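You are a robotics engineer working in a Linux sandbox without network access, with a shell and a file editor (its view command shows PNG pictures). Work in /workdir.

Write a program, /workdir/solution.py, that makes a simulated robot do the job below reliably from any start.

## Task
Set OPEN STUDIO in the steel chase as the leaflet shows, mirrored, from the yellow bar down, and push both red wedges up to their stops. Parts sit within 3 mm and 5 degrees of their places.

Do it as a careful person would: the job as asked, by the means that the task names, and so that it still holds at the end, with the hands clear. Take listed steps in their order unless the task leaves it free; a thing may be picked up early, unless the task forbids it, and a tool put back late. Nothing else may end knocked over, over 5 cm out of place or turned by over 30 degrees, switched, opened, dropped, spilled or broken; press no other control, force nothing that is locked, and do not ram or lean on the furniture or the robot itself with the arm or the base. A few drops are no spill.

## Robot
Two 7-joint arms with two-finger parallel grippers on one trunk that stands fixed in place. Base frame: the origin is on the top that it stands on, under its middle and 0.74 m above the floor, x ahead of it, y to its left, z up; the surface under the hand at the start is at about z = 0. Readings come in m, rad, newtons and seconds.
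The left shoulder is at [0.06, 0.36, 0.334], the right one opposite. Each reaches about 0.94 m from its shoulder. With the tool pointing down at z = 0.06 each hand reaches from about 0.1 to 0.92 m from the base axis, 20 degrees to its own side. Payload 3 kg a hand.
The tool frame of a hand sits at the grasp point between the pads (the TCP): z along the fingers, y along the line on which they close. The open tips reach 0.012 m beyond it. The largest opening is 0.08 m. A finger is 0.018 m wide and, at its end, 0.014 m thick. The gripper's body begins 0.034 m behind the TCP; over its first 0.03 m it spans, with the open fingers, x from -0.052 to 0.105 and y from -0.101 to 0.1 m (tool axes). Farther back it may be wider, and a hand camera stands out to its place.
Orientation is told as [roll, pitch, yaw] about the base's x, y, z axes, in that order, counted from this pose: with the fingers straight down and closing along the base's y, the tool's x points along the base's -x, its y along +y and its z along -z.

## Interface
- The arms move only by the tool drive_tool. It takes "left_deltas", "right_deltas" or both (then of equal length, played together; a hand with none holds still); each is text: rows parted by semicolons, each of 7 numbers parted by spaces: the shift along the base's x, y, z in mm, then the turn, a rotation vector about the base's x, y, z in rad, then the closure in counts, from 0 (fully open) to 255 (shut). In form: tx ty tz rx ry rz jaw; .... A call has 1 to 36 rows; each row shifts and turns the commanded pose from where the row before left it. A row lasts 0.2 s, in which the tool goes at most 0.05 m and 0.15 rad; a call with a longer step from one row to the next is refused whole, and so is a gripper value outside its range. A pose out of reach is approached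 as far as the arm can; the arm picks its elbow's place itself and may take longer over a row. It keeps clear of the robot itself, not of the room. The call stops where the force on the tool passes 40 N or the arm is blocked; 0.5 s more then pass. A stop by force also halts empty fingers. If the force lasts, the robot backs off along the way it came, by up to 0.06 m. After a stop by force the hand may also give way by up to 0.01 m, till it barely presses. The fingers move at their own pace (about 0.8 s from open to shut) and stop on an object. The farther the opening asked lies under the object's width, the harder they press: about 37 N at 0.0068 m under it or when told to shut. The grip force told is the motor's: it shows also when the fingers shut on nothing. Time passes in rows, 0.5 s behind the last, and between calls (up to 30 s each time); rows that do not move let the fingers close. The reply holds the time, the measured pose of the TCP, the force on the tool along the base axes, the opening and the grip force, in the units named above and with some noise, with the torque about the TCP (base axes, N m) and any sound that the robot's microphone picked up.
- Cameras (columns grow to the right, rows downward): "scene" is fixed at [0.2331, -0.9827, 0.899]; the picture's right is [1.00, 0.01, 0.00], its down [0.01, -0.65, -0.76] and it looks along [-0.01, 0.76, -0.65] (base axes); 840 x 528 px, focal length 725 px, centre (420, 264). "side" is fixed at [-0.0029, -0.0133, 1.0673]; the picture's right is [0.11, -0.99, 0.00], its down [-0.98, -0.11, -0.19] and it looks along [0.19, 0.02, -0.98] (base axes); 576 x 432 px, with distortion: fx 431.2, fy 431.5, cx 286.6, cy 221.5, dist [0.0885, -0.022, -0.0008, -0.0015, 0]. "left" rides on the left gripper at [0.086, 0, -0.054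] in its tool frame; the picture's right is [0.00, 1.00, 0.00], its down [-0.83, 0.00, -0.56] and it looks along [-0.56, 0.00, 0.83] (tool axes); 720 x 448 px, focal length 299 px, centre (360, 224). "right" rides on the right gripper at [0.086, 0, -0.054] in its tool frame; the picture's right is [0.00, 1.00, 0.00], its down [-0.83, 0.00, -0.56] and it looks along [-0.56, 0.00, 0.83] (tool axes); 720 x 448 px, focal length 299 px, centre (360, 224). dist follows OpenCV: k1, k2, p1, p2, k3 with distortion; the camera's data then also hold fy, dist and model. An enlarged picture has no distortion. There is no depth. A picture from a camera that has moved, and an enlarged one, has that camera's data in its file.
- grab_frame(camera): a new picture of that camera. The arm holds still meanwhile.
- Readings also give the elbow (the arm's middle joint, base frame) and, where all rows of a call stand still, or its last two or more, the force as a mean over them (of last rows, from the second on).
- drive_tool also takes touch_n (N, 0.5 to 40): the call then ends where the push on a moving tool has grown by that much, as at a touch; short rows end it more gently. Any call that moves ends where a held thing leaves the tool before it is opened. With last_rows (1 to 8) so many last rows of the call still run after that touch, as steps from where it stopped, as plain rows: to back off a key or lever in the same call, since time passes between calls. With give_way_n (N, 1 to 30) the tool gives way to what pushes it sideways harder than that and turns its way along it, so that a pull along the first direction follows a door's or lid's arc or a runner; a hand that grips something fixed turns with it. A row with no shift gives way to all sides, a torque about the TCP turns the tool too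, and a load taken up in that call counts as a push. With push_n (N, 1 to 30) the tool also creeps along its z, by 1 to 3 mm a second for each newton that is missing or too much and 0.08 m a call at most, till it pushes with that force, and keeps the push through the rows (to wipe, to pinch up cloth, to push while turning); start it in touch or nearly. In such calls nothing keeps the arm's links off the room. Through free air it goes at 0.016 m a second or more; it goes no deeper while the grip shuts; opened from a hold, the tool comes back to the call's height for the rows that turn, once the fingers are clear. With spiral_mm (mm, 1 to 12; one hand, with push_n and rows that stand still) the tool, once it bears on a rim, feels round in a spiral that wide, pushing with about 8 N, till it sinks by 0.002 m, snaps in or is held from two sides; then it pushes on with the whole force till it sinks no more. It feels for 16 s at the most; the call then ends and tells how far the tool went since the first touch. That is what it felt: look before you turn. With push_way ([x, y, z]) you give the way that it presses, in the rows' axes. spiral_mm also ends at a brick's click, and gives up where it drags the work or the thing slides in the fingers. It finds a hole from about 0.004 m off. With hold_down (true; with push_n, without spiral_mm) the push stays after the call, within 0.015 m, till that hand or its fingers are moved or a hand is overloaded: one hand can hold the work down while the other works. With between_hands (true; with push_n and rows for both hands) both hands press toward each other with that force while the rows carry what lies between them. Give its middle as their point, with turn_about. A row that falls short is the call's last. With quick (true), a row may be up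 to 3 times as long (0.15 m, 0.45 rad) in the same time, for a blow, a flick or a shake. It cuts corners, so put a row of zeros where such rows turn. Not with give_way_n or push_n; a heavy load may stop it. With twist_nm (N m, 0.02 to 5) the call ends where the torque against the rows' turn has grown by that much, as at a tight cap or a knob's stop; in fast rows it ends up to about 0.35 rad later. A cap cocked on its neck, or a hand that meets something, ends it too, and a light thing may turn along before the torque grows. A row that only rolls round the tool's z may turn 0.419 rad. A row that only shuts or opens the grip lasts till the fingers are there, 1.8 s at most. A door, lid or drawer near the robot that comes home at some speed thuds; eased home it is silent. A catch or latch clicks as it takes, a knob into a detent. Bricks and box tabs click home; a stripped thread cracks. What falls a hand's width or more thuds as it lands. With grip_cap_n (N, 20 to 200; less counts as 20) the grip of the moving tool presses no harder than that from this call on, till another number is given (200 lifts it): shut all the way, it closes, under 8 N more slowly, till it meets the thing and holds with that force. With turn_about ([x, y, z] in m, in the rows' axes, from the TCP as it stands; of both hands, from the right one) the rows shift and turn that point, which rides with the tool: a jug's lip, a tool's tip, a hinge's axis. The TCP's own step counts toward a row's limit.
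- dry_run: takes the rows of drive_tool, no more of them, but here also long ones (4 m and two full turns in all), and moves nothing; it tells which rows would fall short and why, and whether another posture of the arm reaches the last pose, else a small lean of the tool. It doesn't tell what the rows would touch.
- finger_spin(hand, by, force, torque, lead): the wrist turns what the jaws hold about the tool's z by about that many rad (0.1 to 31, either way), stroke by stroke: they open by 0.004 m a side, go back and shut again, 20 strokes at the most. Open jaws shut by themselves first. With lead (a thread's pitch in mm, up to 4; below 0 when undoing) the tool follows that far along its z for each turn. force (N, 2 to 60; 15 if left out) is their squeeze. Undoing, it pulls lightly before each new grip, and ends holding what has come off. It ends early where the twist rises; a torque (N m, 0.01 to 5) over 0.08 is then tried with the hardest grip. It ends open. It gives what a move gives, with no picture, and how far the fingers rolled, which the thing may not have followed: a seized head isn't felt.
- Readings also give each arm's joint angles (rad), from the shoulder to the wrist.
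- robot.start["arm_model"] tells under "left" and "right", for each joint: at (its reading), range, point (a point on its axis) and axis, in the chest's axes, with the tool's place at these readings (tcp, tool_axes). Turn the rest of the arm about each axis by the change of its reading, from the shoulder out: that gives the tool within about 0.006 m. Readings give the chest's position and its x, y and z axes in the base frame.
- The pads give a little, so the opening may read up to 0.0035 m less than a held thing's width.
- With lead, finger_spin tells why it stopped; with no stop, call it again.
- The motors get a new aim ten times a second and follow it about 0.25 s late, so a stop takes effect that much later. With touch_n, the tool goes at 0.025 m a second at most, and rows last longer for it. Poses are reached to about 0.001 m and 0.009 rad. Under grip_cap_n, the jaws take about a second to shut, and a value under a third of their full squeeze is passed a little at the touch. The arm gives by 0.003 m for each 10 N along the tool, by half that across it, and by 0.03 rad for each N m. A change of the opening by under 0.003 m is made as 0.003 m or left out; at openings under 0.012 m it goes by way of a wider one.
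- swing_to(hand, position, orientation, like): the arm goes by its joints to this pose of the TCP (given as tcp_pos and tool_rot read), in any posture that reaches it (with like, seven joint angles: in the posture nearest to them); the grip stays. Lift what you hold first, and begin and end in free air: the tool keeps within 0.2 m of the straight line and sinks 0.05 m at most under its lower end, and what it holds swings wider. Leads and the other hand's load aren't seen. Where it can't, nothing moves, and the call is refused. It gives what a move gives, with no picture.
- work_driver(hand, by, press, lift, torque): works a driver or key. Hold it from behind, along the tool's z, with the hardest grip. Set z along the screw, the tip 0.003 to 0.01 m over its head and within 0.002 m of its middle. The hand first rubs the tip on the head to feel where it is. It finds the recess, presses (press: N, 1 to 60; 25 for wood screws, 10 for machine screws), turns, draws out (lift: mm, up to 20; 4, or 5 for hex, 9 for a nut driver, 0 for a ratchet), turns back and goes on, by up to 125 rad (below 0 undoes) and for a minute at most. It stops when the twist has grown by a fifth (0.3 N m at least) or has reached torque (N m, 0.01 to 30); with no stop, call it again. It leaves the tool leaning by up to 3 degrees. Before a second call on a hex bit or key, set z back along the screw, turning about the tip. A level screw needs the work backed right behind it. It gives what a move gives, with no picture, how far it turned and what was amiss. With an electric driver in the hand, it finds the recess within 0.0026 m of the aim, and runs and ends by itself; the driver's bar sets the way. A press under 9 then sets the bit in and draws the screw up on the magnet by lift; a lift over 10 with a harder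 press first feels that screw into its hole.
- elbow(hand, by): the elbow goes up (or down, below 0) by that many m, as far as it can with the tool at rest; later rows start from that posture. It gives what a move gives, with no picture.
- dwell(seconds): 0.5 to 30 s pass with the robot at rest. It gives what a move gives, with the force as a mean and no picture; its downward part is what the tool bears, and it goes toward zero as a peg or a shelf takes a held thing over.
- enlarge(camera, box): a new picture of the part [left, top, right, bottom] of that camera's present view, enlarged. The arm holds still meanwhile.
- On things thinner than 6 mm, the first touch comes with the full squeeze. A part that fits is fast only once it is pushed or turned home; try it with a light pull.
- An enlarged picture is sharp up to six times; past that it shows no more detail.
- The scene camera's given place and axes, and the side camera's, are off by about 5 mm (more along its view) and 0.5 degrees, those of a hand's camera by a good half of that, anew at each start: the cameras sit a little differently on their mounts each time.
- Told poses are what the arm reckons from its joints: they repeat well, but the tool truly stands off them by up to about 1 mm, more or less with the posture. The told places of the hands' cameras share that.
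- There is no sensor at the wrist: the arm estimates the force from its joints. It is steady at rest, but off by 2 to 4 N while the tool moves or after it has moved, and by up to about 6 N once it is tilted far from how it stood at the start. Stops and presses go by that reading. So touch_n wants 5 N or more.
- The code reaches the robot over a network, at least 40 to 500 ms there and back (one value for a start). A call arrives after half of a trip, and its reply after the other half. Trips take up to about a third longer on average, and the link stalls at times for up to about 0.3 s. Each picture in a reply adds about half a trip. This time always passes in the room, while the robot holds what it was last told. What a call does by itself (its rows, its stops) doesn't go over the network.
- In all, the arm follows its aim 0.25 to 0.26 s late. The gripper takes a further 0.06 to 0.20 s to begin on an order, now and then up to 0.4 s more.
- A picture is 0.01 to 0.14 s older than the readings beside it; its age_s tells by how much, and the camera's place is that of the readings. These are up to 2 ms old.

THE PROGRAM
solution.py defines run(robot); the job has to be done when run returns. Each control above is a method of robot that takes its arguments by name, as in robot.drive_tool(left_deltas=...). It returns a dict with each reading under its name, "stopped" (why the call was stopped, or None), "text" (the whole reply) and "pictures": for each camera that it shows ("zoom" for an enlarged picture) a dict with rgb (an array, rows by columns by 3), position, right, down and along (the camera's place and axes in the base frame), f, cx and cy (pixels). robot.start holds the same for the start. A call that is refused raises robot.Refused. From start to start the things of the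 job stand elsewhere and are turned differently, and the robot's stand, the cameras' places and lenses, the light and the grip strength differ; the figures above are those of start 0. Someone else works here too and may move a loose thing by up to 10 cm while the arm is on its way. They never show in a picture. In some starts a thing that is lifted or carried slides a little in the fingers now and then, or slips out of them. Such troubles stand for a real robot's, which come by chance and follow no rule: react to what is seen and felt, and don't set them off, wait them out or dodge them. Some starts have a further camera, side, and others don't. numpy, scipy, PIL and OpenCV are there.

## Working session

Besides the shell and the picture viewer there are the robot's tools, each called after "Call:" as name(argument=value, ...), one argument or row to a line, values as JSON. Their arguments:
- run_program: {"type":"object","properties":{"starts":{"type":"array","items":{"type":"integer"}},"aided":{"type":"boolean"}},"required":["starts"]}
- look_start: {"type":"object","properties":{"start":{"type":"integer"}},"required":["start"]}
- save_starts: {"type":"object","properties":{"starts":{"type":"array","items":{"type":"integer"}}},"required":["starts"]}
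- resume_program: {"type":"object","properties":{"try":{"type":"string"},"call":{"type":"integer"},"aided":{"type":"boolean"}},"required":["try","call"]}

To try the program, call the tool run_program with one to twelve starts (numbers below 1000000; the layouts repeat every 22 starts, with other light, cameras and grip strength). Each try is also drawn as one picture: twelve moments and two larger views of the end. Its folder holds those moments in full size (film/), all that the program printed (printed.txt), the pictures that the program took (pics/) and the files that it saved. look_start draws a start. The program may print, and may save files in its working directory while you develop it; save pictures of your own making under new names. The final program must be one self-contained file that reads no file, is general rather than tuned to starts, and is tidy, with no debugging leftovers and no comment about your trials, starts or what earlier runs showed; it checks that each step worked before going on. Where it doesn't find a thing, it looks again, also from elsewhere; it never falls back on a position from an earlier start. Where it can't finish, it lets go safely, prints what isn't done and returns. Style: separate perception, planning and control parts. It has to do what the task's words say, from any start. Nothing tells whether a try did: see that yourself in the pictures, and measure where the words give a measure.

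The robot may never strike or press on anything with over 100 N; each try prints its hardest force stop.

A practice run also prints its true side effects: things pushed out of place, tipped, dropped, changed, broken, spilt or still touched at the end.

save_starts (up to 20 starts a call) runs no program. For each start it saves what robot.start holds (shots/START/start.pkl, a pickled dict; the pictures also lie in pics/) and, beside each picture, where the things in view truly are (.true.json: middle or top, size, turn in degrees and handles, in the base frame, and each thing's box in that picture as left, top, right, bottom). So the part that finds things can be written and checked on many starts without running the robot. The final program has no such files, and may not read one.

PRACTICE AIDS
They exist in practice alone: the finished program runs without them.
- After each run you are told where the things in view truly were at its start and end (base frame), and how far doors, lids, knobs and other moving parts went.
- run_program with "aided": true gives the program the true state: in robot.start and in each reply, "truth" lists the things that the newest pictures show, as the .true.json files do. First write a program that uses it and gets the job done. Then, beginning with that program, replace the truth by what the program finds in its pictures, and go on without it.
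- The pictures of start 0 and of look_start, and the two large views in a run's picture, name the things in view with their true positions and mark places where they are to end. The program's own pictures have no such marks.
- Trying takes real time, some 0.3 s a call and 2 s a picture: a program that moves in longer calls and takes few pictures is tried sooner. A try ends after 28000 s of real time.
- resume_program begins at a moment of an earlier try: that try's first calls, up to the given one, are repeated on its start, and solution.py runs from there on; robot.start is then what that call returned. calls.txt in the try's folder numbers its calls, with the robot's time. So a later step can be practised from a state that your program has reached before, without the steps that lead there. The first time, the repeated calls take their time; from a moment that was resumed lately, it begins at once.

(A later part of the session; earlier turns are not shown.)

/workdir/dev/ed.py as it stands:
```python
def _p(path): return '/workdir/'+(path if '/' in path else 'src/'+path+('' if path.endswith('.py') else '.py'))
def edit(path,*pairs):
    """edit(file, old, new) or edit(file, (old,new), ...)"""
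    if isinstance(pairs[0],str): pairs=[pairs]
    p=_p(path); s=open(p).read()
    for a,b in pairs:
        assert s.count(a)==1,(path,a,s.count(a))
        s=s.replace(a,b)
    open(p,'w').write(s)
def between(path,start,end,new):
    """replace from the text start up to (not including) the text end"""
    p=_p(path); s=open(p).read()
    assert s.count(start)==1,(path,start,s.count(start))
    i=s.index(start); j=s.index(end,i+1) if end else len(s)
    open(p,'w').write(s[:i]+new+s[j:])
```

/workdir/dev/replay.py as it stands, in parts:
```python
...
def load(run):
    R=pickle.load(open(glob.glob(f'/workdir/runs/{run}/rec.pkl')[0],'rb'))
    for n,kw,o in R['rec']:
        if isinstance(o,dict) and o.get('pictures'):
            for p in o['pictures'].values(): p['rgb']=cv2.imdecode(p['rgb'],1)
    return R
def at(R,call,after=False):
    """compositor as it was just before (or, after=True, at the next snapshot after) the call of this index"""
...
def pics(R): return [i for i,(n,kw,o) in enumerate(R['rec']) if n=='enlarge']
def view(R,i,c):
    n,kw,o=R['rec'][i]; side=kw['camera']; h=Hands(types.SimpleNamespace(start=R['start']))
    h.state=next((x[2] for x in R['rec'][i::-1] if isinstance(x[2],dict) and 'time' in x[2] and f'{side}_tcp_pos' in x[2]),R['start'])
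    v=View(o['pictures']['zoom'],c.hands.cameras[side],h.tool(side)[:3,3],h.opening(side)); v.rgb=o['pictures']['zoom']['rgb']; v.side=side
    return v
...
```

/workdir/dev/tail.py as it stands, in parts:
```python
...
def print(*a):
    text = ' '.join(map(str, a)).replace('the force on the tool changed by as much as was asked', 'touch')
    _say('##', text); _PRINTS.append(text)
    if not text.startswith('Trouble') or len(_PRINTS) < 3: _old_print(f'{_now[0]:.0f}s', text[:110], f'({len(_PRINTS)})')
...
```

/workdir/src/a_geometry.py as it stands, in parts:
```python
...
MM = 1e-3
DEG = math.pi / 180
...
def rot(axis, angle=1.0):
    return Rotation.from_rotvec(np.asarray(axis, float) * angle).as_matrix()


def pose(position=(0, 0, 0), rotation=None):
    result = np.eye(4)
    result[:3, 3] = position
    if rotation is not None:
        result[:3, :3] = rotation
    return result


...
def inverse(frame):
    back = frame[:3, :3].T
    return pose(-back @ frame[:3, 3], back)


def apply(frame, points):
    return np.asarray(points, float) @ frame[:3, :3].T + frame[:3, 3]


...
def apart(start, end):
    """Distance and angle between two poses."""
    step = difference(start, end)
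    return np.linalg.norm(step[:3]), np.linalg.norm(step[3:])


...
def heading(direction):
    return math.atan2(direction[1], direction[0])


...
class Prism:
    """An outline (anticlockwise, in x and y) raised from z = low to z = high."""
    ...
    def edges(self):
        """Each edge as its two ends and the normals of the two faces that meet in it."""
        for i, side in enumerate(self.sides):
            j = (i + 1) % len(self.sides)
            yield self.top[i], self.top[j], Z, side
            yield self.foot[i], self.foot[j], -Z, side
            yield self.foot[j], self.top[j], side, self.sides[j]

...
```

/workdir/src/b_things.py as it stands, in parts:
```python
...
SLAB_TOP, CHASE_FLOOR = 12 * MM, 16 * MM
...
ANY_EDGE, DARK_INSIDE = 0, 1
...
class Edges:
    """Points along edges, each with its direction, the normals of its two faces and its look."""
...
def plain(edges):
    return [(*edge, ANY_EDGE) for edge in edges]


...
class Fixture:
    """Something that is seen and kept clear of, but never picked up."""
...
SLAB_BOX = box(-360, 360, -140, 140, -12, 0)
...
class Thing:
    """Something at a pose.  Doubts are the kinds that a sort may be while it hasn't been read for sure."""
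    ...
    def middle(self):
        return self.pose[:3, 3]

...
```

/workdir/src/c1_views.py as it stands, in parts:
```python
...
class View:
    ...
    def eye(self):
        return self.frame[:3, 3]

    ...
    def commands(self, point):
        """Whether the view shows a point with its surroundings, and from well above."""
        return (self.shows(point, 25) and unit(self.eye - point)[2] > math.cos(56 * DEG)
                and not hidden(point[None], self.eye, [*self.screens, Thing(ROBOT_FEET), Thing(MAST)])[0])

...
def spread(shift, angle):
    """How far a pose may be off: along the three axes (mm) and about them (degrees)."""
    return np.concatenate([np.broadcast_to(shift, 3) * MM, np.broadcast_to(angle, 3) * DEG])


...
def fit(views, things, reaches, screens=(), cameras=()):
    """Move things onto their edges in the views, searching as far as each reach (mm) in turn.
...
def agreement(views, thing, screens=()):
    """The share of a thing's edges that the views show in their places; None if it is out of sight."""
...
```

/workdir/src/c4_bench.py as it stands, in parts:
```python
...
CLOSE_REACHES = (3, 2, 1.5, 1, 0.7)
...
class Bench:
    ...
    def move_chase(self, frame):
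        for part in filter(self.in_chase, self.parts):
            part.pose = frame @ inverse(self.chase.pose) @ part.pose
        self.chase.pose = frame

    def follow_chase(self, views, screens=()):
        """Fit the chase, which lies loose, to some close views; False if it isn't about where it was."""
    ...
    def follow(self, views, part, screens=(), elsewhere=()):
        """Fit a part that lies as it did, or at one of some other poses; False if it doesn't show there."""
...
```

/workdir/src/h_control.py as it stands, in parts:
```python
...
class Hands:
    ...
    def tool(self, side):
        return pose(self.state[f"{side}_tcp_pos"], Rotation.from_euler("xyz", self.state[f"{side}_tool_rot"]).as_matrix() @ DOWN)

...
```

```bash
cd /workdir; sed -n '1,27p' /tmp/top.txt | cut -c1-80 | awk 'NF<3 || $9>5' | head -14; awk '$1>760' runs/020_start32/trace.txt | grep -v "in hand\|picked" | cut -c1-190 | head -120
```

```text
03:26:34
03:28:34
 7118 agent     20   0  713480 326432  62840 R  31.6   8.0   0:18.63 python3.13
 7148 agent     20   0  718096 330972  62776 R  31.6   8.1   0:14.46 python3.13
 7090 agent     20   0  707460 320312  62612 R  27.1   7.9   0:27.49 python3.13
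 7099 agent     20   0  714960 327556  62480 R  27.1   8.0   0:26.64 python3.13
 7136 agent     20   0  716120 328904  62688 R  27.1   8.1   0:15.20 python3.13
 7075 agent     20   0  593448 206344  62388 R  22.6   5.1   0:27.04 python3.13
 7127 agent     20   0  716664 329276  62496 R  22.6   8.1   0:15.31 python3.13
03:30:35
 7115 agent     20   0   19700  16028   8768 S   9.9   0.4   0:00.46 python3.13
   772 c422      -> [-1.2 -0.1] -0.2 chase [294.3 -40.8 15.4]
   772 c422 PICK O [306 219 23] right set cost 0.9 tilt 0/0 w50 [0.0 0.0 4.9]
   777 c425    refit O e0.83 f0.89 l0.74 lean 0 [-0.3 0.4 -0.2] | true letter o [-1 0 -1] t0
   803 c439   push O y [-1.5 -21.1] 0.1
   817 c449      -> [-1.5 0.0] -0.2 chase [294.4 -41.4 15.2]
   817 c449 PICK foot stick [271 -281 18] left set cost 3.2 tilt 0/0 w14 [-7.2 -14.5 10.6]
   825 c452 REFUSED swing_to it found no way there; nothing moved
   832 c455    refit foo e0.93 f0.55 l0.00 lean 0 [1.1 -0.2 -0.1] | true stepped  [-0 -1 -1] t0
   844 c462 ## Trouble: the S in the chase isn't where it was; trying again.
   856 c469    refit foo e0.97 f0.64 l0.00 lean 0 [-0.6 0.3 0.0] | true stepped  [0 1 -1] t0
   864 c474 LOOKED missing: [] [] 
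   864 c474 PICK foot stick [319 -222 18] left set cost 2.5 tilt 0/0 w14 [-7.2 -14.5 10.6]
   869 c476    refit foo e0.94 f0.63 l0.00 lean 0 [0.9 0.7 0.1] | true stepped  [1 0 -1] t0
   887 c485    STOP drive_tool stopped in row 15 (left hand): touch of 17
   888 c486    STOP drive_tool stopped in row 3 (left hand): touch of 5
   890 c488 ## Trouble: the S in the chase isn't where it was; trying again.
   902 c495    refit foo e0.95 f0.63 l0.00 lean 0 [0.2 0.2 0.1] | true stepped  [0 0 -1] t0
   910 c500    refit reg None [0.0 0.0 0.0] | true reglet s [-8 -0 -1] t0
   910 c500    refit S e0.84 f0.49 l0.63 lean 0 [7.9 0.2 -0.4] | true letter s [-1 -0 -1] t0
   910 c500 LOOKED missing: [] [] 
   910 c500 PICK foot stick [320 -222 18] left set cost 3.3 tilt 0/0 w14 [-7.2 -14.5 10.6]
   914 c502    refit foo e0.95 f0.92 l0.00 lean 0 [-0.1 0.8 0.1] | true stepped  [-0 -0 -1] t0
   926 c509 ## Trouble: the U in the chase isn't where it was; trying again.
   939 c516    refit foo e0.95 f0.76 l0.00 lean 0 [-0.1 0.0 0.1] | true stepped  [-0 -0 -1] t0
   946 c521 LOOKED missing: [] [] 
   946 c521 PICK foot stick [340 -201 18] left set cost 2.5 tilt 0/0 w14 [-7.2 -14.5 10.6]
   950 c523    refit foo e0.94 f0.75 l0.00 lean 0 [-0.3 0.2 -0.0] | true stepped  [-0 -1 -1] t0
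   962 c530 ## Trouble: the U in the chase isn't where it was; trying again.
   974 c537    refit foo e0.96 f0.75 l0.00 lean 0 [-0.2 -0.0 -0.0] | true stepped  [0 1 -1] t0
   982 c542 LOOKED missing: [] [] 
   982 c542 PICK foot stick [340 -201 18] left set cost 2.5 tilt 0/0 w14 [-7.2 -14.5 10.6]
   985 c544    refit foo e0.92 f0.72 l0.00 lean 0 [-0.0 0.5 -0.1] | true stepped  [0 0 -1] t0
   998 c551 ## Trouble: the U in the chase isn't where it was; trying again.
  1010 c558    refit foo e0.94 f0.72 l0.00 lean 0 [0.2 -0.1 0.1] | true stepped  [0 -0 -1] t0
  1018 c563 LOOKED missing: [] [] 
  1018 c563 PICK foot stick [340 -201 18] left set cost 2.5 tilt 0/0 w14 [-7.2 -14.5 10.6]
  1022 c565    refit foo e0.93 f0.73 l0.00 lean 0 [-0.1 0.7 -0.0] | true stepped  [-0 -1 -1] t0
  1034 c572 ## Trouble: the U in the chase isn't where it was; trying again.
  1046 c579    refit foo e0.95 f0.72 l0.00 lean 0 [0.4 -0.1 0.0] | true stepped  [0 -0 -1] t0
  1054 c584 LOOKED missing: [] [] 
  1054 c584 PICK foot stick [340 -201 18] left set cost 2.5 tilt 0/0 w14 [-7.2 -14.5 10.6]
  1057 c586    refit foo e0.92 f0.77 l0.00 lean 0 [0.1 0.1 -0.0] | true stepped  [0 -1 -1] t0
  1069 c593 ## Trouble: the I in the chase isn't where it was; trying again.
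  1081 c600    refit foo e0.91 f0.73 l0.00 lean 0 [0.0 -0.4 0.1] | true stepped  [0 0 -1] t0
  1089 c605 LOOKED missing: [] [] 
  1089 c605 PICK foot stick [340 -202 18] left set cost 2.5 tilt 0/0 w14 [-7.2 -14.5 10.6]
  1092 c607    refit foo e0.93 f0.71 l0.00 lean 0 [-0.7 0.5 0.2] | true stepped  [-0 -0 -1] t0
  1109 c616    STOP drive_tool stopped in row 14 (left hand): touch of 17
  1111 c617    STOP drive_tool stopped in row 3 (left hand): touch of 6
  1118 c621    STOP drive_tool stopped in row 15 (left hand): touch of 17
  1119 c622    STOP drive_tool stopped in row 3 (left hand): touch of 6
  1121 c624 ## Trouble: the D in the chase isn't where it was; trying again.
  1133 c631    refit foo e0.92 f0.77 l0.00 lean 0 [0.2 -0.6 0.1] | true stepped  [-1 0 -1] t0
  1141 c636 LOOKED missing: [] [] 
  1141 c636 PICK foot stick [340 -202 18] right set cost 3.7 tilt 0/0 w14 [-7.2 -14.5 10.6]
  1150 c640    refit foo e0.94 f0.97 l0.00 lean 0 [-0.6 1.3 -0.0] | true stepped  [-1 0 -1] t0
  1168 c649    STOP drive_tool stopped in row 15 (right hand): touch of 17
  1169 c650    STOP drive_tool stopped in row 3 (right hand): touch of 5
  1171 c652 ## Trouble: the U in the chase isn't where it was; trying again.
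  1184 c659    refit foo e0.94 f0.73 l0.00 lean 0 [-0.3 -0.1 0.1] | true stepped  [-2 -0 -1] t0
  1192 c664 LOOKED missing: [] [] 
  1192 c664 PICK foot stick [299 99 18] right set cost 3.5 tilt 0/0 w14 [-7.2 -14.5 10.6]
  1199 c666    refit foo e0.93 f0.83 l0.00 lean 0 [-0.0 0.1 0.2] | true stepped  [-2 1 -1] t0
  1220 c675    STOP drive_tool stopped in row 14 (right hand): touch of 17
  1222 c676    STOP drive_tool stopped in row 3 (right hand): touch of 6
  1229 c680    STOP drive_tool stopped in row 14 (right hand): touch of 17
  1230 c681    STOP drive_tool stopped in row 3 (right hand): touch of 6
  1238 c685    STOP drive_tool stopped in row 15 (right hand): touch of 17
  1239 c686    STOP drive_tool stopped in row 3 (right hand): touch of 6
  1241 c687 ## Trouble: the foot stick doesn't go in; trying again.
  1253 c694    refit foo e0.96 f0.86 l0.00 lean 0 [0.4 0.4 0.1] | true stepped  [-1 -0 -1] t0
  1261 c699 LOOKED missing: [] [] 
  1261 c699 PICK foot stick [300 100 18] right set cost 4.4 tilt 20/20 w14 [-7.2 -12.1 10.5]
  1264 c701    refit foo e0.93 f0.79 l0.00 lean 0 [-0.0 -0.0 0.1] | true stepped  [-1 0 -1] t0
  1281 c710    STOP drive_tool stopped in row 14 (right hand): touch of 16
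  1282 c711    STOP drive_tool stopped in row 3 (right hand): touch of 5
  1289 c715    STOP drive_tool stopped in row 15 (right hand): touch of 17
  1291 c716    STOP drive_tool stopped in row 3 (right hand): touch of 5
  1298 c720    STOP drive_tool stopped in row 14 (right hand): touch of 17
  1299 c721    STOP drive_tool stopped in row 3 (right hand): touch of 6
  1301 c722 ## Trouble: the foot stick doesn't go in; trying again.
  1313 c729    refit foo e0.93 f0.69 l0.00 lean 0 [0.2 0.5 0.0] | true stepped  [0 -0 -1] t0
  1321 c734 LOOKED missing: [] [] 
  1321 c734 PICK foot stick [300 100 18] right lay cost 2.6 tilt 0/0 w27 [-4.6 0.0 10.6]
  1329 c736    refit foo e0.96 f0.69 l0.00 lean 0 [0.0 0.3 0.0] | true stepped  [-0 0 -1] t0
  1349 c748    refit foo e0.95 f0.73 l0.00 lean 0 [-0.6 0.1 0.0] | true stepped  [-1 -0 -1] t0
  1349 c748 PICK foot stick [339 120 18] right set cost 4.5 tilt 20/20 w14 [-7.2 -12.1 10.5]
  1368 c751    refit foo e0.97 f0.68 l0.00 lean 0 [0.4 0.5 0.0] | true stepped  [-1 0 -1] t0
  1385 c760    STOP drive_tool stopped in row 14 (right hand): touch of 17
  1386 c761    STOP drive_tool stopped in row 3 (right hand): touch of 6
  1393 c765    STOP drive_tool stopped in row 13 (right hand): touch of 16
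  1395 c766    STOP drive_tool stopped in row 3 (right hand): touch of 6
  1396 c768 ## Trouble: the foot stick sits badly in the hand; trying again.
  1409 c775    refit foo e0.95 f0.64 l0.00 lean 0 [-1.2 -0.4 0.1] | true stepped  [-1 -1 -1] t0
  1417 c780 LOOKED missing: [] [] 
  1417 c780 PICK foot stick [299 159 18] left set cost 5.1 tilt 20/20 w14 [-7.2 -12.1 10.5]
  1438 c783    refit foo e0.92 f0.77 l0.00 lean 0 [1.3 -0.1 -0.0] | true stepped  [-0 -1 -1] t0
  1455 c792    STOP drive_tool stopped in row 15 (left hand): touch of 17
  1456 c793    STOP drive_tool stopped in row 3 (left hand): touch of 5
  1464 c797    STOP drive_tool stopped in row 15 (left hand): touch of 17
  1465 c798    STOP drive_tool stopped in row 3 (left hand): touch of 5
  1472 c802    STOP drive_tool stopped in row 13 (left hand): touch of 16
  1473 c803    STOP drive_tool stopped in row 3 (left hand): touch of 5
  1475 c804 ## Trouble: the foot stick doesn't go in; trying again.
  1486 c811    refit foo e0.90 f0.44 l0.00 lean 0 [-0.1 -0.3 0.0] | true stepped  [-1 0 -1] t0
  1494 c816 LOOKED missing: [] [] 
  1494 c816 PICK foot stick [300 100 19] left lay cost 5.6 tilt 30/30 w27 [-8.6 0.0 12.9]
  1512 c818    refit foo e0.94 f0.71 l0.00 lean 0 [0.5 -0.4 -0.3] | true stepped  [-0 0 -1] t0
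  1532 c830    refit foo e0.94 f0.79 l0.00 lean 0 [-0.2 -0.1 0.0] | true stepped  [-0 -0 -1] t0
  1532 c830 PICK foot stick [340 140 18] left set cost 4.6 tilt 20/20 w14 [-7.2 -12.1 10.5]
  1554 c833    refit foo e0.96 f0.87 l0.00 lean 0 [-0.1 -0.1 0.0] | true stepped  [-1 -0 -1] t0
  1571 c842    STOP drive_tool stopped in row 14 (left hand): touch of 17
  1573 c843    STOP drive_tool stopped in row 2 (left hand): touch of 5
  1580 c847    STOP drive_tool stopped in row 14 (left hand): touch of 17
  1581 c848    STOP drive_tool stopped in row 3 (left hand): touch of 6
  1588 c852    STOP drive_tool stopped in row 13 (left hand): touch of 16
  1589 c853    STOP drive_tool stopped in row 3 (left hand): touch of 6
  1591 c854 ## Trouble: the foot stick doesn't go in; trying again.
  1602 c861    refit foo e0.91 f0.76 l0.00 lean 0 [-0.2 -0.2 0.1] | true stepped  [1 -0 -1] t0
  1613 c866    refit P e0.53 f0.42 l0.59 lean 12 [13.4 0.2 6.2] | true letter p [2 -0 5] t0
```

```bash
cd /workdir && export OMP_NUM_THREADS=1; cat > /tmp/a.py <<'E'
import sys; sys.path.insert(0,'/workdir/dev')
from replay import *
np.set_printoptions(precision=1,suppress=True,linewidth=200)
R=load('020_start32'); last=None
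for s in R['snap']:
    if 430<s['call']<720:
        v=np.append(s['chase'][:3,3]*1000,heading(s['chase'][:,0])/DEG)
        if last is None or abs(v-last).max()>0.4: print(s['call'],v,end=' | ')
        last=v
print([p for p in pics(R) if 445<p<520])
E
python3 /tmp/a.py; python3 dev/replay.py 020_start32 449 462 474 483
```

```text
431 [294.3 -40.8  15.4 -89.8] | 439 [294.5 -41.5  15.3 -89.9] | 448 [295.4 -41.3  15.5 -89.8] | 449 [294.4 -41.4  15.2 -89.8] | 462 [290.8 -40.5  15.3 -89.7] | 474 [294.3 -40.7  15.2 -90. ] | 487 [291.6 -40.4  15.2 -89.7] | 488 [288.7 -40.8  15.8 -89.8] | 500 [284.8 -41.1  15.5 -89.9] | 509 [284.6 -40.3  15.2 -90. ] | 521 [283.1 -40.6  15.4 -90. ] | 530 [284.2 -40.7  15.2 -89.9] | 542 [283.2 -41.   15.7 -89.9] | 551 [284.3 -40.4  15.2 -90.1] | 563 [283.4 -40.9  16.  -90. ] | 572 [284.6 -40.1  15.1 -90. ] | 584 [283.5 -40.9  15.8 -90.2] | 593 [284.6 -39.9  15.5 -90. ] | 605 [283.5 -40.7  15.5 -90. ] | 618 [285.1 -40.5  15.  -90.3] | 624 [285.5 -41.1  15.6 -90.1] | 636 [282.4 -41.3  15.3 -90.1] | 651 [282.2 -41.6  15.9 -90.4] | 652 [281.5 -42.   15.6 -89.9] | 664 [282.4 -41.1  15.3 -90. ] | 677 [284.1 -40.2  15.2 -90.1] | 699 [283.2 -40.9  15.2 -89.9] | 712 [283.3 -41.1  16.  -89.9] | [448, 454, 461, 463, 468, 471, 473, 475, 482, 487, 489, 494, 497, 499, 501, 508, 510, 515, 518]
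```

View /workdir/pics/a.png

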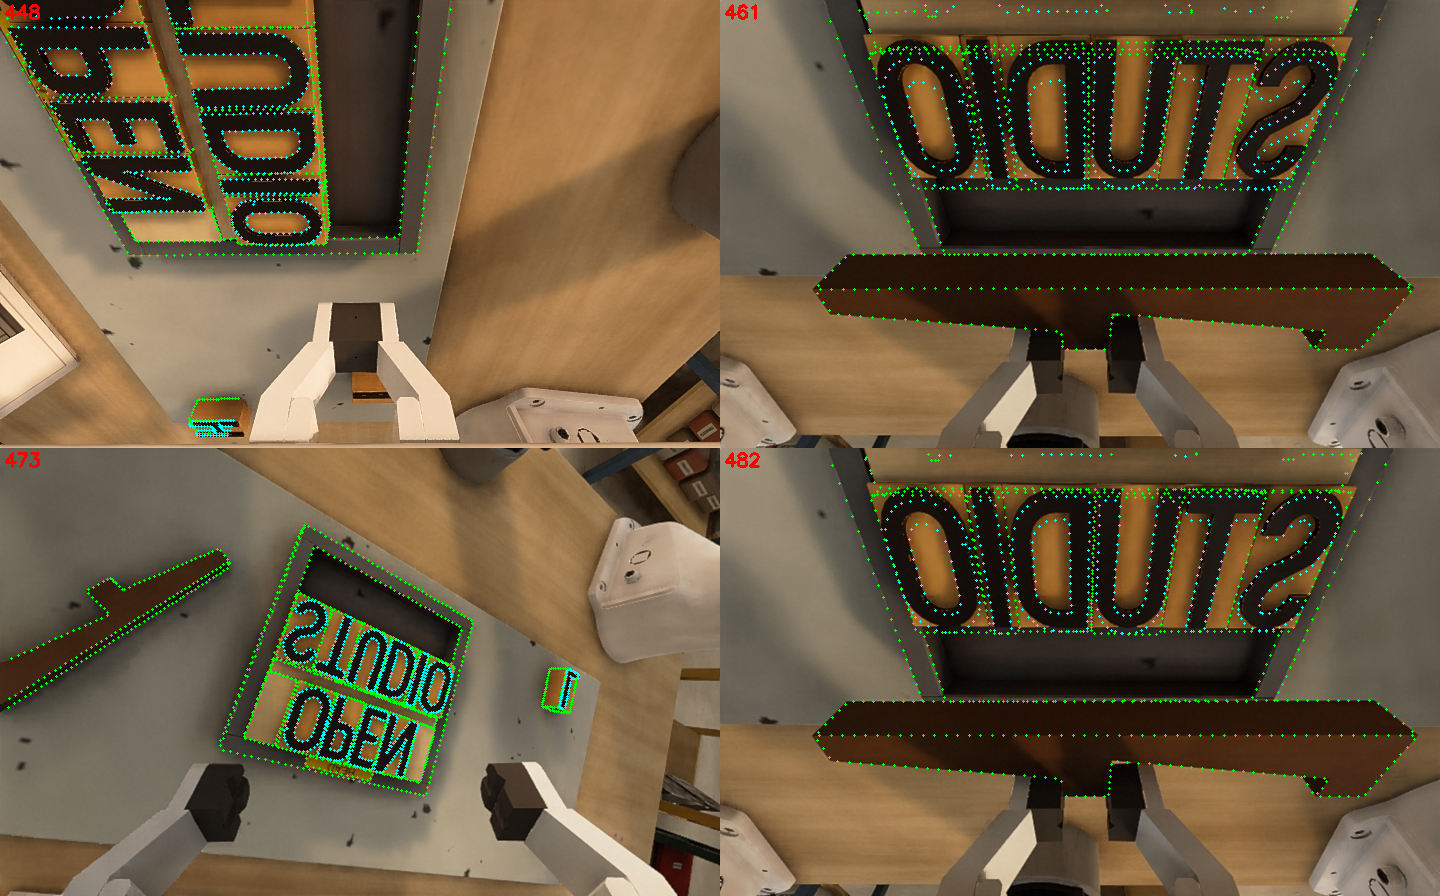

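```bash
cd /workdir && cat src/c1_views.py; sed -n 1,75p src/c2_fixtures.py
```

```text
# =====================================================================================
# Perception: pictures, and shapes fitted to the edges in them.
# =====================================================================================


CAMERA_MOUNT = pose([0.086, 0, -0.054], rot(Y, -0.597) @ rot(Z, math.pi / 2))


@dataclass(eq=False)
class Camera:
    """What has been learnt of a hand's camera: its error on the mount and the slab's colour in it."""
    error: np.ndarray = field(default_factory=lambda: np.eye(4))
    grey: np.ndarray = None
    table: np.ndarray = None


class View:
    """A picture from a hand's camera.  It is placed by the hand's own reading, so that sight and motion agree."""

    def __init__(self, picture, camera, tool_position, opening):
        axes = Rotation.from_matrix(np.column_stack([picture["right"], picture["down"], picture["along"]])).as_matrix()
        self.tool = pose(tool_position, axes @ CAMERA_MOUNT[:3, :3].T)
        self.camera, self.screens, self.focal = camera, finger_screens(self.tool, opening), picture["f"]
        self.centre = np.array([picture["cx"], picture["cy"]]) - 0.5
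        self.levels = cv2.GaussianBlur(picture["rgb"].astype(np.float32), (0, 0), 0.8) + 12
        self.shades = np.log(self.levels)
        self.extent, self.evidence = np.array(self.shades.shape[1::-1]), None

    @property
    def frame(self):
        return self.tool @ CAMERA_MOUNT @ self.camera.error

    @property
    def eye(self):
        return self.frame[:3, 3]

    def within(self, frame):
        """The same view, told in the axes of some frame."""
        view = copy.copy(self)
        view.tool = inverse(frame) @ self.tool
        view.screens = [Thing(screen.kind, inverse(frame) @ screen.pose) for screen in self.screens]
        return view

    def project(self, points):
        local = apply(inverse(self.frame), points)
        return local[..., :2] / np.maximum(local[..., 2:], 1e-3) * self.focal + self.centre

    def shows(self, points, margin=2):
        pixels = self.project(points)
        return ((pixels > margin) & (pixels < self.extent - margin)).all(-1)

    def commands(self, point):
        """Whether the view shows a point with its surroundings, and from well above."""
        return (self.shows(point, 25) and unit(self.eye - point)[2] > math.cos(56 * DEG)
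                and not hidden(point[None], self.eye, [*self.screens, Thing(ROBOT_FEET), Thing(MAST)])[0])

    def at_height(self, pixels, height):
        """Where the rays through some pixels meet a level plane."""
        slopes = (np.asarray(pixels, float) - self.centre) / self.focal
        rays = np.concatenate([slopes, np.ones_like(slopes[..., :1])], -1) @ self.frame[:3, :3].T
        return self.eye + rays * (height - self.eye[2]) / np.minimum(rays[..., 2:], -1e-3)


def finger_screens(tool, opening):
    """The two fingers of a hand, as things that hide what lies behind them."""
    return [Thing(FINGER_SHAPE, tool @ turn(Z, half_turn) @ pose(Y * opening / 2, np.column_stack([Y, Z, X])))
            for half_turn in (0, math.pi)]


def sample(image, pixels):
    """An image read between its pixels, at a table of places."""
    return cv2.remap(image, np.float32(pixels), None, cv2.INTER_LINEAR, borderMode=cv2.BORDER_REPLICATE)


def hidden(points, eye, things):
    mask = np.zeros(len(points), bool)
    for thing in things:
        back = inverse(thing.pose)
        local, viewpoint = apply(back, points), apply(back, eye)
        for solid in thing.kind.solids:
            mask |= solid.blocks(local, viewpoint)
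    return mask


def visible_edges(view, thing, screens=()):
    """The numbers of the edge points of a thing that a view should show."""
    edges, viewpoint = thing.kind.edges, apply(inverse(thing.pose), view.eye)
    sight = unit(viewpoint - edges.points)
    first, second = (sight * edges.first).sum(1), (sight * edges.second).sum(1)
    outline = (first > 0) != (second > 0)
    crease = (np.minimum(first, second) > 0.04) & (edges.looks == ANY_EDGE)
    points = apply(thing.pose, edges.points)
    chosen = np.flatnonzero((outline | crease) & view.shows(points, 5) & (abs((sight * edges.ways).sum(1)) < 0.95))
    for solid in thing.kind.self_screens:
        chosen = chosen[~solid.blocks(edges.points[chosen], viewpoint)]
    screens = [screen for screen in (*screens, *view.screens) if screen is not thing]
    nearer = points[chosen] + 2.5 * MM * unit(view.eye - points[chosen])
    return chosen[~hidden(nearer, view.eye, screens)]


@dataclass
class Trace:
    """Edge points of a thing and where a view really shows them, measured across the edges."""
    view: View
    thing: Thing
    points: np.ndarray
    across: np.ndarray
    found: np.ndarray
    strength: np.ndarray

    def misfit(self):
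        """How far each point lies from its edge in the picture, in metres at the thing."""
        points = apply(self.thing.pose, self.points)
        depth = (points - self.view.eye) @ self.view.frame[:3, 2]
        return ((self.view.project(points) * self.across).sum(1) - self.found) * depth / self.view.focal

    def gradients(self):
        """How the misfits change with a nudge of the thing, and with one of the camera on its mount."""
        points = apply(self.thing.pose, self.points)
        local = apply(inverse(self.view.frame), points)
        slope = np.column_stack([self.across, -(self.across * local[:, :2]).sum(1) / local[:, 2]])
        outward = slope @ self.view.frame[:3, :3].T
        return (np.hstack([outward, np.cross(points - self.thing.middle, outward)]),
                -np.hstack([slope, np.cross(local, slope)]))


def trace(view, thing, chosen, reach):
    """Search the picture across each chosen edge point, as far as reach, for the sharpest change."""
    edges = thing.kind.edges
    points = apply(thing.pose, edges.points[chosen])
    pixels = view.project(points)
    along = unit(view.project(points + MM * edges.ways[chosen] @ thing.pose[:3, :3].T) - pixels)
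    across = along[:, ::-1] * (-1, 1)
    scale = view.focal / np.linalg.norm(points - view.eye, axis=1).mean()
    radius, blur = reach * scale + 1, max(1.0, scale * 0.3 * MM)
    offsets = np.arange(-math.ceil(2 * radius / blur) - 2, math.ceil(2 * radius / blur) + 3) * blur / 2
    line = pixels[:, None] + offsets[:, None] * across[:, None]
    profile = sum(sample(view.levels, line + step * blur * along[:, None]) for step in (-1.5, 0, 1.5))
    change = (profile[:, 4:] - profile[:, :-4]) / profile.mean(1, keepdims=True)
    sharpness = np.where(edges.looks[chosen, None] == DARK_INSIDE, change.sum(2) / math.sqrt(3),
                         np.linalg.norm(change, axis=2))
    offsets = offsets[2:-2]
    best = (sharpness * np.exp(-0.5 * (offsets / radius) ** 2)).argmax(1).clip(1, len(offsets) - 2)
    before, peak, after = (sharpness[np.arange(len(best)), best + step] for step in (-1, 0, 1))
    fraction = np.clip(0.5 * (before - after) / np.minimum(before - 2 * peak + after, -1e-6), -2, 2)
    found = (pixels * across).sum(1) + offsets[best] + fraction * blur / 2
    return Trace(view, thing, edges.points[chosen], across, found, np.clip(peak / 0.15, 0, 1) * (abs(fraction) < 2))


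def spread(shift, angle):
    """How far a pose may be off: along the three axes (mm) and about them (degrees)."""
    return np.concatenate([np.broadcast_to(shift, 3) * MM, np.broadcast_to(angle, 3) * DEG])


FREE, LEVEL, MOUNT = spread(20, 20), spread((20, 20, 0.2), (0.05, 0.05, 20)), spread((3, 3, 6), 0.5)
EDGE_NOISE = 1.2 * MM


class Adjustment:
    """Robust least squares over the poses of things (a dict of each to its spread) and of cameras."""

    def __init__(self, things, cameras=()):
        self.things, self.cameras = things, cameras
        self.spreads = np.concatenate([*things.values(), *[MOUNT] * len(cameras)])
        self.moved = np.zeros(len(self.spreads))
        self.slots = {unknown: slice(6 * i, 6 * i + 6) for i, unknown in enumerate([*things, *cameras])}

    def improve(self, traces, tolerance):
        normal, pull = np.diag(self.spreads ** -2.0), -self.moved / self.spreads ** 2
        for traced in traces:
            misfit, rows = traced.misfit(), np.zeros((len(traced.points), len(self.spreads)))
            for unknown, gradient in zip((traced.thing, traced.view.camera), traced.gradients()):
                if unknown in self.slots:
                    rows[:, self.slots[unknown]] = gradient
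            weights = traced.strength / (1 + (misfit / tolerance) ** 2) / EDGE_NOISE ** 2
            normal += rows.T @ (rows * weights[:, None])
            pull -= rows.T @ (misfit * weights)
        step = np.linalg.solve(normal, pull)
        self.moved += step
        for thing in self.things:
            thing.pose = nudged(thing.pose, step[self.slots[thing]])
        for camera in self.cameras:
            camera.error = camera.error @ nudged(np.eye(4), step[self.slots[camera]])


def fit(views, things, reaches, screens=(), cameras=()):
    """Move things onto their edges in the views, searching as far as each reach (mm) in turn.

    Cameras that are to be adjusted too must also see their own hands' pads where these are.
    """
    adjustment = Adjustment(things, cameras)
    seen = [(view, thing, visible_edges(view, thing, screens)) for view in views for thing in things]
    seen += [(view, Thing(PADS, view.tool), np.flatnonzero(view.shows(apply(view.tool, PADS.edges.points), 12)))
             for view in views if view.camera in cameras]
    for reach in reaches:
        traces = [trace(view, thing, chosen, reach * MM) for view, thing, chosen in seen if len(chosen)]
        for _ in range(3):
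            adjustment.improve(traces, max(0.25, reach / 3) * MM)


def agreement(views, thing, screens=()):
    """The share of a thing's edges that the views show in their places; None if it is out of sight."""
    shares = []
    for view in views:
        chosen = visible_edges(view, thing, screens)
        if len(chosen):
            traced = trace(view, thing, chosen, 1.5 * MM)
            slack = 0.4 * MM + 0.7 * math.dist(view.eye, thing.middle) / view.focal
            shares.append(traced.strength * np.exp(-0.5 * (traced.misfit() / slack) ** 2))
    return np.concatenate(shares).mean() if sum(map(len, shares)) >= 12 else None
BENCH_LOW, BENCH_HIGH = (0.05, -0.68), (0.60, 0.68)


def tints(shades):
    """Lightness, warmth (red over blue) and greenness of colours given as logarithms."""
    return shades @ np.float32([[1 / 3, 1, -0.5], [1 / 3, 0, 1], [1 / 3, -1, -0.5]])


def patches(mask, least):
    """The pixels (column, row) of each connected patch of a mask that has some size."""
    count, labels, stats, _ = cv2.connectedComponentsWithStats(np.uint8(mask))
    return [np.argwhere(labels == label)[:, ::-1] for label in range(1, count) if stats[label, cv2.CC_STAT_AREA] >= least]


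def long_axis(points):
    """The middle, direction and length of a flat cloud of points."""
    middle = points.mean(0)
    variances, axes = np.linalg.eigh(np.cov((points - middle)[:, :2].T))
    return middle, heading(axes[:, 1]), math.sqrt(12 * variances[1])


def spot_chase(view):
    """The chase as one view shows it, found by its yellow label; None if it isn't there.

    Its picture on the leaflet seems to lie beyond the bench.
    """
    greenness, candidates = tints(view.shades)[..., 2], []
    for patch in patches(greenness > np.median(greenness) + 0.25, 80):
        middle, direction, length = long_axis(view.at_height(patch, CHASE_FLOOR + WALL_HEIGHT))
        for half_turn in (0, math.pi) if 45 * MM < length < 200 * MM else ():
            label = pose([*middle[:2], CHASE_FLOOR], rot(Z, direction + half_turn))
            chase = Thing(CHASE, label @ pose(-Y * (CHASE_LENGTH + WALL_THICKNESS) / 2))
            fit([view], {chase: spread(10, (0.5, 0.5, 5))}, (5, 4, 4, 3, 2, 1.5, 1, 0.7))
            if view.shows(chase.middle, 30) and chase.middle[0] < BENCH_HIGH[0] - CHASE_LENGTH / 2:
                candidates.append((agreement([view], chase) or 0, chase))
    share, chase = max(candidates, key=lambda candidate: candidate[0], default=(0, None))
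    return chase if share > 0.55 else None


def find_chase(views):
    """The chase, from all the views that show it; the cameras' errors are found along with it."""
    sightings = [(view, twin) for view in views if (twin := spot_chase(view))]
    if not sightings:
        return None
    twins = [twin for _, twin in sightings]
    typical = min(twins, key=lambda twin: sum(math.dist(twin.middle, rival.middle) for rival in twins))
    sightings = [(view, twin) for view, twin in sightings if np.less(apart(twin.pose, typical.pose), (0.04, 10 * DEG)).all()]
    chase = Thing(CHASE, pose([*typical.middle[:2], CHASE_FLOOR], rot(Z, heading(typical.pose[:, 0]))))
    traces = [replace(trace(view, twin, visible_edges(view, twin), MM), thing=chase) for view, twin in sightings]
    adjustment = Adjustment({chase: LEVEL}, list({view.camera: None for view, _ in sightings}))
    for tolerance in (10, 5, 2, 1, 0.5):
        adjustment.improve(traces, tolerance * MM)
    return chase


class Plan:
    """A level grid over a part of the table, onto which views are laid."""

    def __init__(self, low, high, pitch):
        self.xs, self.ys = (np.arange(start, end, pitch) for start, end in zip(low, high))
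        self.pitch = pitch

    def points(self, height):
        return np.dstack([*np.meshgrid(self.xs, self.ys), np.full((len(self.ys), len(self.xs)), height)])

    def mean(self, views, layers, height):
        """The mean over the views of one image layer for each, at a height; zero where none sees."""
        points = self.points(height)
        shown = [view.shows(points) for view in views]
        total = sum(sample(layer, view.project(points)) * mask for view, layer, mask in zip(views, layers, shown))
        return total / np.maximum(1, sum(shown))

    def place(self, index):
        row, column = np.unravel_index(index, (len(self.ys), len(self.xs)))
        return np.stack([self.xs[column], self.ys[row]], -1)
```

```bash
cd /workdir && export OMP_NUM_THREADS=1; cat > /tmp/e.py <<'E'
import sys; sys.path.insert(0,'/workdir/dev')
from ed import edit, between
edit('b_things',('''        edges = plain(self.body.edges())
        for border in self.glyph:
            edges += [(*edge, DARK_INSIDE) for edge in Prism(border, self.body.high, high).edges()
                      if edge[0][2] == edge[1][2]]
        self.edges = Edges(edges)
''','''        self.glyph_edges = [(*edge, DARK_INSIDE) for border in self.glyph for edge in Prism(border, self.body.high, high).edges()
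                            if edge[0][2] == edge[1][2]]
        self.edges = Edges(plain(self.body.edges()) + self.glyph_edges)
'''),
('self.name, self.edges = name, Edges(plain(edges), pitch) if edges else None','self.name, self.edges = name, Edges(edges, pitch) if edges else None'),
('''def chase_shape():
    """The chase, about the middle of its floor."""''','''def chase_shape(sorts=()):
    """The chase, about the middle of its floor, with the letters of some sorts that lie in it."""'''),
('''    return Fixture("chase", solids, edges)''','''    letters = [(apply(sort.pose, start), apply(sort.pose, end), sort.pose[:3, :3] @ first, sort.pose[:3, :3] @ second, look)
               for sort in sorts for start, end, first, second, look in sort.kind.glyph_edges]
    return Fixture("chase", solids, plain(edges) + letters)'''),
('''[(*(np.array(edge) * (1, sign, 1) * MM), Z, Z) for edge''','''[(*(np.array(edge) * (1, sign, 1) * MM), Z, Z, ANY_EDGE) for edge'''),
('SLAB = Fixture("slab", [SLAB_BOX], list(SLAB_BOX.edges()))','SLAB = Fixture("slab", [SLAB_BOX], plain(SLAB_BOX.edges()))'))
between('c4_bench','    def follow_chase(','    def follow(self','''    def follow_chase(self, views, screens=()):
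        """Fit the chase, which lies loose, to some close views; False if it isn't about where it was.

        The letters in it, but for the newest, count as a part of it: they show far better than its dark bars.
        """
        sorts = [Thing(part.kind, inverse(self.chase.pose) @ part.pose) for part in filter(self.in_chase, self.parts)][:-1]
        shape, screens, guesses = chase_shape(sorts), [*screens, *self.parts], []
        for reaches, handicap in ((CLOSE_REACHES[2:], 0), ((4, *CLOSE_REACHES), 0.06)):
            guess = Thing(shape, pose([*self.chase.middle[:2], CHASE_FLOOR], rot(Z, heading(self.chase.pose[:, 0]))))
            fit(views, {guess: spread((reaches[0], reaches[0], 0.7), (0.1, 0.1, reaches[0]))}, reaches, screens)
            guesses.append(((agreement(views, guess, screens) or 0) - handicap, guess))
        share, guess = max(guesses, key=lambda guess: guess[0])
        if share > 0.42:
            self.move_chase(guess.pose)
        return share > 0.42

    def seek_chase(self, views):
        """Find the chase afresh in some wide views, in case it was shoved or has been lost track of."""
        handicaps = {self.chase: 0, **{twin: 0.05 for twin in map(spot_chase, views) if twin and apart(twin.pose, self.chase.pose)[0] > 3 * MM}}
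        self.move_chase(max(handicaps, key=lambda chase: (agreement(views, chase, self.parts) or 0) - handicaps[chase]).pose)
        self.follow_chase(views)

''')
edit('c4_bench','''        if any(view.commands(self.chase.middle) for view in views) and not self.follow_chase(views):
            for chase in filter(None, map(spot_chase, views)):
                self.move_chase(chase.pose)
            self.follow_chase(views)
''','''        if showing := [view for view in views if view.commands(self.chase.middle)]:
            self.seek_chase(showing)
''')
E
python3 /tmp/e.py; grep -n "Fixture(" src/*.py | cut -c1-140; cat > dev/t_follow.py <<'E'
import sys; sys.path.insert(0,'/workdir/dev')
from replay import *
np.set_printoptions(precision=1,suppress=True,linewidth=200)
def one(run):
    R=load(run); out=[]; t=0; ref=None
    for i in pics(R):
        try: a,b=at(R,i),at(R,i,True)
        except IndexError: continue
        if abs(a.bench.chase.pose-b.bench.chase.pose).max()<1e-9 or R['rec'][i+1:i+2] and R['rec'][i+1][0]=='enlarge' or i<30: continue
        v=view(R,i,a)
        if v.eye[2]>0.22: continue
        ref=a.bench.chase.middle.copy() if ref is None else ref
        if np.linalg.norm((a.bench.chase.middle-ref)[:2])>0.003: continue
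        held=[Thing(a.load.part.kind,v.tool@(b.load or a.load).part.pose)] if a.load else []
        t0=time.time(); ok=a.bench.follow_chase([v],held); t+=time.time()-t0
        out.append([i,ok,*(b.bench.chase.middle-ref)[:2]*1000,*(a.bench.chase.middle-ref)[:2]*1000])
    o=np.array(out); bad=o[(o[:,1]==0)|(abs(o[:,4:]-np.median(o[:,4:],0)).max(1)>1.6)]
    return f'{run} n{len(o)} {t/len(o):.2f}s old sd {o[:,2:4].std(0).round(2).tolist()} new sd {o[:,4:].std(0).round(2).tolist()} {bad.round(1).tolist()}'
import multiprocessing as mp
with mp.Pool(2) as p:
    for r in p.imap(one,sys.argv[1:]): print(r,flush=True)
E
python3 dev/t_follow.py $(cd runs; ls -d 020_* 019_*)
```

```text
src/b_things.py:172:    return Fixture("chase", solids, plain(edges) + letters)
src/b_things.py:178:    return Fixture("pads", [], [(*(np.array(edge) * (1, sign, 1) * MM), Z, Z, ANY_EDGE) for edge in edges for sign in (1
src/b_things.py:183:SLAB = Fixture("slab", [SLAB_BOX], plain(SLAB_BOX.edges()))
src/b_things.py:184:LEAFLET = Fixture("leaflet", [Prism([(0, 0), (0.25, 0), (0.15, 0.26)], -0.212, 0.212)])
src/b_things.py:185:FINGER_SHAPE = Fixture("finger", [box(0, 16, -8, 13, -10, 10),
src/b_things.py:187:TABLE = Fixture("table", [box(-500, 1200, -1200, 1200, -100, 0)])
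src/b_things.py:188:ROBOT_FEET = Fixture("robot", [Prism(circle(0.06, y, 0.078), 0, 0.3) for y in (-0.36, 0.36)])
src/b_things.py:189:MAST = Fixture("mast", [Prism(circle(0, 0, 0.052), 0, 0.085), box(-125, 75, -31, 31, 80, 120), Prism(circle(0, 0, 0.025)
src/b_things.py:190:KEEP_CLEAR = Fixture("robot", [Prism(circle(0.067, y, 0.0965), 0.028, 0.19) for y in (-0.354, 0.354)])
019_start23 n66 0.05s old sd [0.26, 0.32] new sd [0.28, 0.35] []
019_start29 n73 0.04s old sd [0.58, 0.9] new sd [0.53, 0.88] [[51.0, 1.0, 0.4, 1.4, 0.4, 1.4], [281.0, 1.0, 0.6, 1.5, 0.6, 1.5], [288.0, 1.0, 0.8, 1.4, 0.8, 1.4], [682.0, 1.0, 0.4, -1.5, 0.8, -2.6], [700.0, 1.0, 1.3, -0.4, -1.3, -0.4], [768.0, 1.0, 2.2, -1.0, 2.3, -0.9]]
019_start33 n72 0.04s old sd [0.57, 0.41] new sd [0.56, 0.42] []
019_start40 n30 0.03s old sd [0.47, 0.54] new sd [0.47, 0.57] []
020_start32 n59 0.04s old sd [1.13, 0.64] new sd [0.46, 0.65] [[487.0, 1.0, -5.6, 0.1, -1.1, 0.3]]
020_start36 n70 0.04s old sd [0.35, 0.66] new sd [0.32, 0.64] []
020_start37 n69 0.05s old sd [0.46, 0.7] new sd [0.41, 0.69] [[46.0, 1.0, -0.0, 1.2, -0.0, 1.2], [53.0, 1.0, 0.0, 1.1, 0.0, 1.1], [258.0, 1.0, -0.1, 1.1, -0.2, 1.2]]
020_start43 n74 0.04s old sd [0.48, 0.5] new sd [0.48, 0.49] []
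020_start51 n69 0.04s old sd [0.35, 0.87] new sd [0.34, 0.84] [[55.0, 1.0, 0.1, 1.6, 0.1, 1.6], [290.0, 1.0, -0.0, 1.5, 0.0, 1.5], [503.0, 1.0, 0.5, -1.6, 0.4, -1.8]]
020_start62 n66 0.04s old sd [0.41, 0.68] new sd [0.42, 0.65] [[42.0, 1.0, -1.0, 1.0, -1.0, 1.0], [48.0, 1.0, -0.9, 1.2, -0.9, 1.2], [58.0, 1.0, -0.4, 1.2, -0.4, 1.2], [74.0, 1.0, -0.1, 1.1, -0.1, 1.1], [626.0, 1.0, 1.2, -1.4, 1.5, -0.9]]
020_start66 n70 0.05s old sd [0.32, 0.52] new sd [0.3, 0.5] []
020_start69 n68 0.05s old sd [0.44, 0.75] new sd [0.45, 0.78] [[173.0, 1.0, 0.1, -0.4, 0.2, -0.8], [216.0, 1.0, 0.1, -1.0, -0.3, -0.9], [223.0, 1.0, -0.3, -1.0, -0.1, -1.1], [569.0, 1.0, 0.7, -0.4, 1.2, -1.1]]
```

```bash
cd /workdir && for s in 43 36 37 62 66; do echo "== $s"; grep -B5 -A3 "## Trouble" runs/020_start$s/trace.txt | grep -v "picked\|  push\|     ->" | cut -c1-175; done
```

```text
== 43
   124 c59  PICK O [489 251 16] right lay cost 1.9 tilt 12/53 w50 [-6.1 0.0 -7.1]
   129 c61     refit O e0.66 f0.96 l0.42 lean 14 [1.0 0.4 -0.2] | true letter o [1 1 0] t90
   142 c69     in hand None
   150 c74     refit O None [0.0 0.0 0.0] | true letter o [-3 -7 3] t180
   150 c74  ## Trouble: the O isn't where it was laid; trying again.
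   157 c79  LOOKED missing: ['O'] [('O', '[383 -15 23]', '[-0.0 -0.0 -1.0]')] 
   157 c79  inspect O [383 -15 23] [-0.0 -0.0 -1.0]
   164 c84     refit O e0.91 f0.98 l0.06 lean 0 [-0.1 0.0 0.1] | true letter o [0 -1 -1] t180
== 36
   223 c129 PICK N [284 341 20] right set cost 3.5 tilt 13/10 w50 [-0.5 0.0 8.3]
   232 c133    refit N e0.83 f0.90 l0.66 lean 15 [0.4 -0.1 -0.7] | true letter n [0 -1 1] t14
   236 c136    STOP drive_tool stopped in row 7 (right hand): touch of 11
   238 c137    STOP drive_tool stopped in row 4 (right hand): touch of 9
   239 c138 ## Trouble: the right hand was stopped: stopped in row 4 (right hand): touch; trying again.
   250 c145    refit N e0.75 f0.73 l0.73 lean 0 [6.8 55.3 -7.3] | true letter n [-1 -0 -0] t0
   250 c145 LOOKED missing: [] [] 
   250 c145 PICK N [291 397 12] right set cost 3.1 tilt 10/10 w50 [-0.5 0.0 8.3]
--
   320 c189 PICK spacing block [495 -180 19] right set cost 3.4 tilt 10/10 w50 [-4.1 0.0 14.7]
   322 c191    refit spa e0.86 f0.34 l0.00 lean 0 [-8.4 -2.1 -7.8] | true spacing  [-0 -0 -0] t90
   322 c191    REPLAN 80.2
   322 c191 PICK spacing block [487 -182 11] right lay cost 4.2 tilt 20/56 w50 [-13.5 0.0 -9.9]
   326 c193    refit spa None [0.0 0.0 0.0] | true spacing  [-0 -0 -0] t90
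   326 c193 ## Trouble: the spacing block isn't where it was; trying again.
   334 c198 LOOKED missing: [] [] 
   334 c198 PICK spacing block [487 -182 11] right lay cost 4.3 tilt 20/56 w50 [-13.5 0.0 9.9]
   343 c201    refit spa None [0.0 0.0 0.0] | true spacing  [0 0 0] t90
   343 c201 ## Trouble: the spacing block isn't where it was; trying again.
   351 c206 LOOKED missing: [] [] 
   351 c206 PICK spacing block [487 -182 11] right lay cost 4.0 tilt 20/56 w50 [13.5 0.0 -9.9]
   356 c208    refit spa None [0.0 0.0 0.0] | true spacing  [0 -0 -0] t90
   356 c208 ## Trouble: the spacing block isn't where it was; trying again.
   363 c213 LOOKED missing: [] [] 
   363 c213 PICK spacing block [487 -182 11] right lay cost 4.1 tilt 20/56 w50 [13.5 0.0 9.9]
   369 c216    refit spa None [0.0 0.0 0.0] | true spacing  [0 -0 -0] t90
   369 c216 ## Trouble: the spacing block isn't where it was; trying again.
   377 c221 LOOKED missing: [] [] 
   377 c221 PICK spacing block [487 -182 11] right lay cost 4.3 tilt 20/56 w50 [13.5 0.0 -9.9]
   388 c224    refit spa None [0.0 0.0 0.0] | true spacing  [0 -0 -0] t90
   388 c224 ## Trouble: the spacing block isn't where it was; trying again.
   395 c229 LOOKED missing: [] [] 
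   395 c229 PICK spacing block [487 -182 11] right lay cost 4.0 tilt 20/56 w50 [13.5 0.0 9.9]
   400 c231    refit spa e0.91 f0.15 l0.00 lean 0 [-0.6 0.4 -0.0] | true spacing  [-0 -0 -0] t90
== 37
   417 c243    in hand [0.2 0.1 -0.9][0.1 0.0 -0.1] 0.83
   439 c259 PICK T [214 339 23] left lay cost 3.1 tilt 40/40 w50 [1.8 0.0 11.2]
   445 c262    refit T e0.84 f0.89 l0.94 lean 0 [0.6 -0.1 -0.1] | true letter t [0 -0 -1] t0
   455 c268 ## Trouble: the T wasn't gripped as planned; trying again.
   461 c273    refit T e0.82 f0.83 l0.84 lean 0 [30.8 -20.6 0.1] | true letter t [-0 0 -1] t0
   461 c273 LOOKED missing: [] [] 
   461 c273 PICK T [245 318 23] right set cost 4.3 tilt 10/10 w27 [0.0 -21.9 11.8]
== 62
   695 c362 PICK T [300 360 24] left lay cost 2.4 tilt 50/33 w50 [10.3 0.0 7.7]
   702 c365    refit T e0.75 f0.99 l0.88 lean 0 [0.2 -0.4 -0.0] | true letter t [-1 0 -2] t90
   712 c371 REFUSED swing_to it found no way there; nothing moved
   719 c373    in hand [2.1 -0.1 -0.1][0.0 5.8 -0.1] 0.76
   719 c373 ## Trouble: the T sits badly in the hand; trying again.
   721 c375    in hand [-0.2 -0.0 0.1][0.0 0.2 -0.0] 0.78
   730 c380    refit T e0.91 f0.93 l0.75 lean 0 [0.1 -0.4 0.1] | true letter t [-2 1 -2] t0
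   739 c385 LOOKED missing: [] [] 
== 66
   435 c245    in hand [0.7 -0.3 -0.1][-0.1 0.1 0.0] 0.91
   457 c260 PICK S [430 51 23] right set cost 1.0 tilt 0/0 w50 [0.0 0.0 4.9]
   462 c263    refit S None [0.0 0.0 0.0] | true letter s [17 69 -1] t0
   462 c263 ## Trouble: the S isn't where it was; trying again.
   470 c267 LOOKED missing: [] [] 
   470 c267 PICK S [412 -19 23] right set cost 1.1 tilt 0/0 w50 [-0.0 0.0 4.9]
   474 c269    refit S e0.86 f0.98 l0.71 lean 0 [0.4 0.6 -0.1] | true letter s [-0 -0 -1] t0
--
   848 c496 PICK wedge [325 -321 16] left lay cost 1.9 tilt 19/50 w26 [1.8 -1.0 -13.0]
   857 c499    refit wed e0.87 f0.84 l0.00 lean 21 [1.0 0.4 -0.2] | true quoin we [2 0 0] t21
   869 c507    in hand [-3.4 0.3 -0.7][-0.0 -9.7 0.2] 0.83
   869 c507 ## Trouble: the wedge sits badly in the hand; trying again.
   871 c509    in hand [-0.0 0.3 0.0][0.0 -0.1 0.1] 0.93
   880 c514    refit wed e0.90 f0.96 l0.00 lean 0 [3.0 3.5 -0.0] | true quoin we [2 -0 -1] t90
   894 c521 LOOKED missing: [] [] 
```

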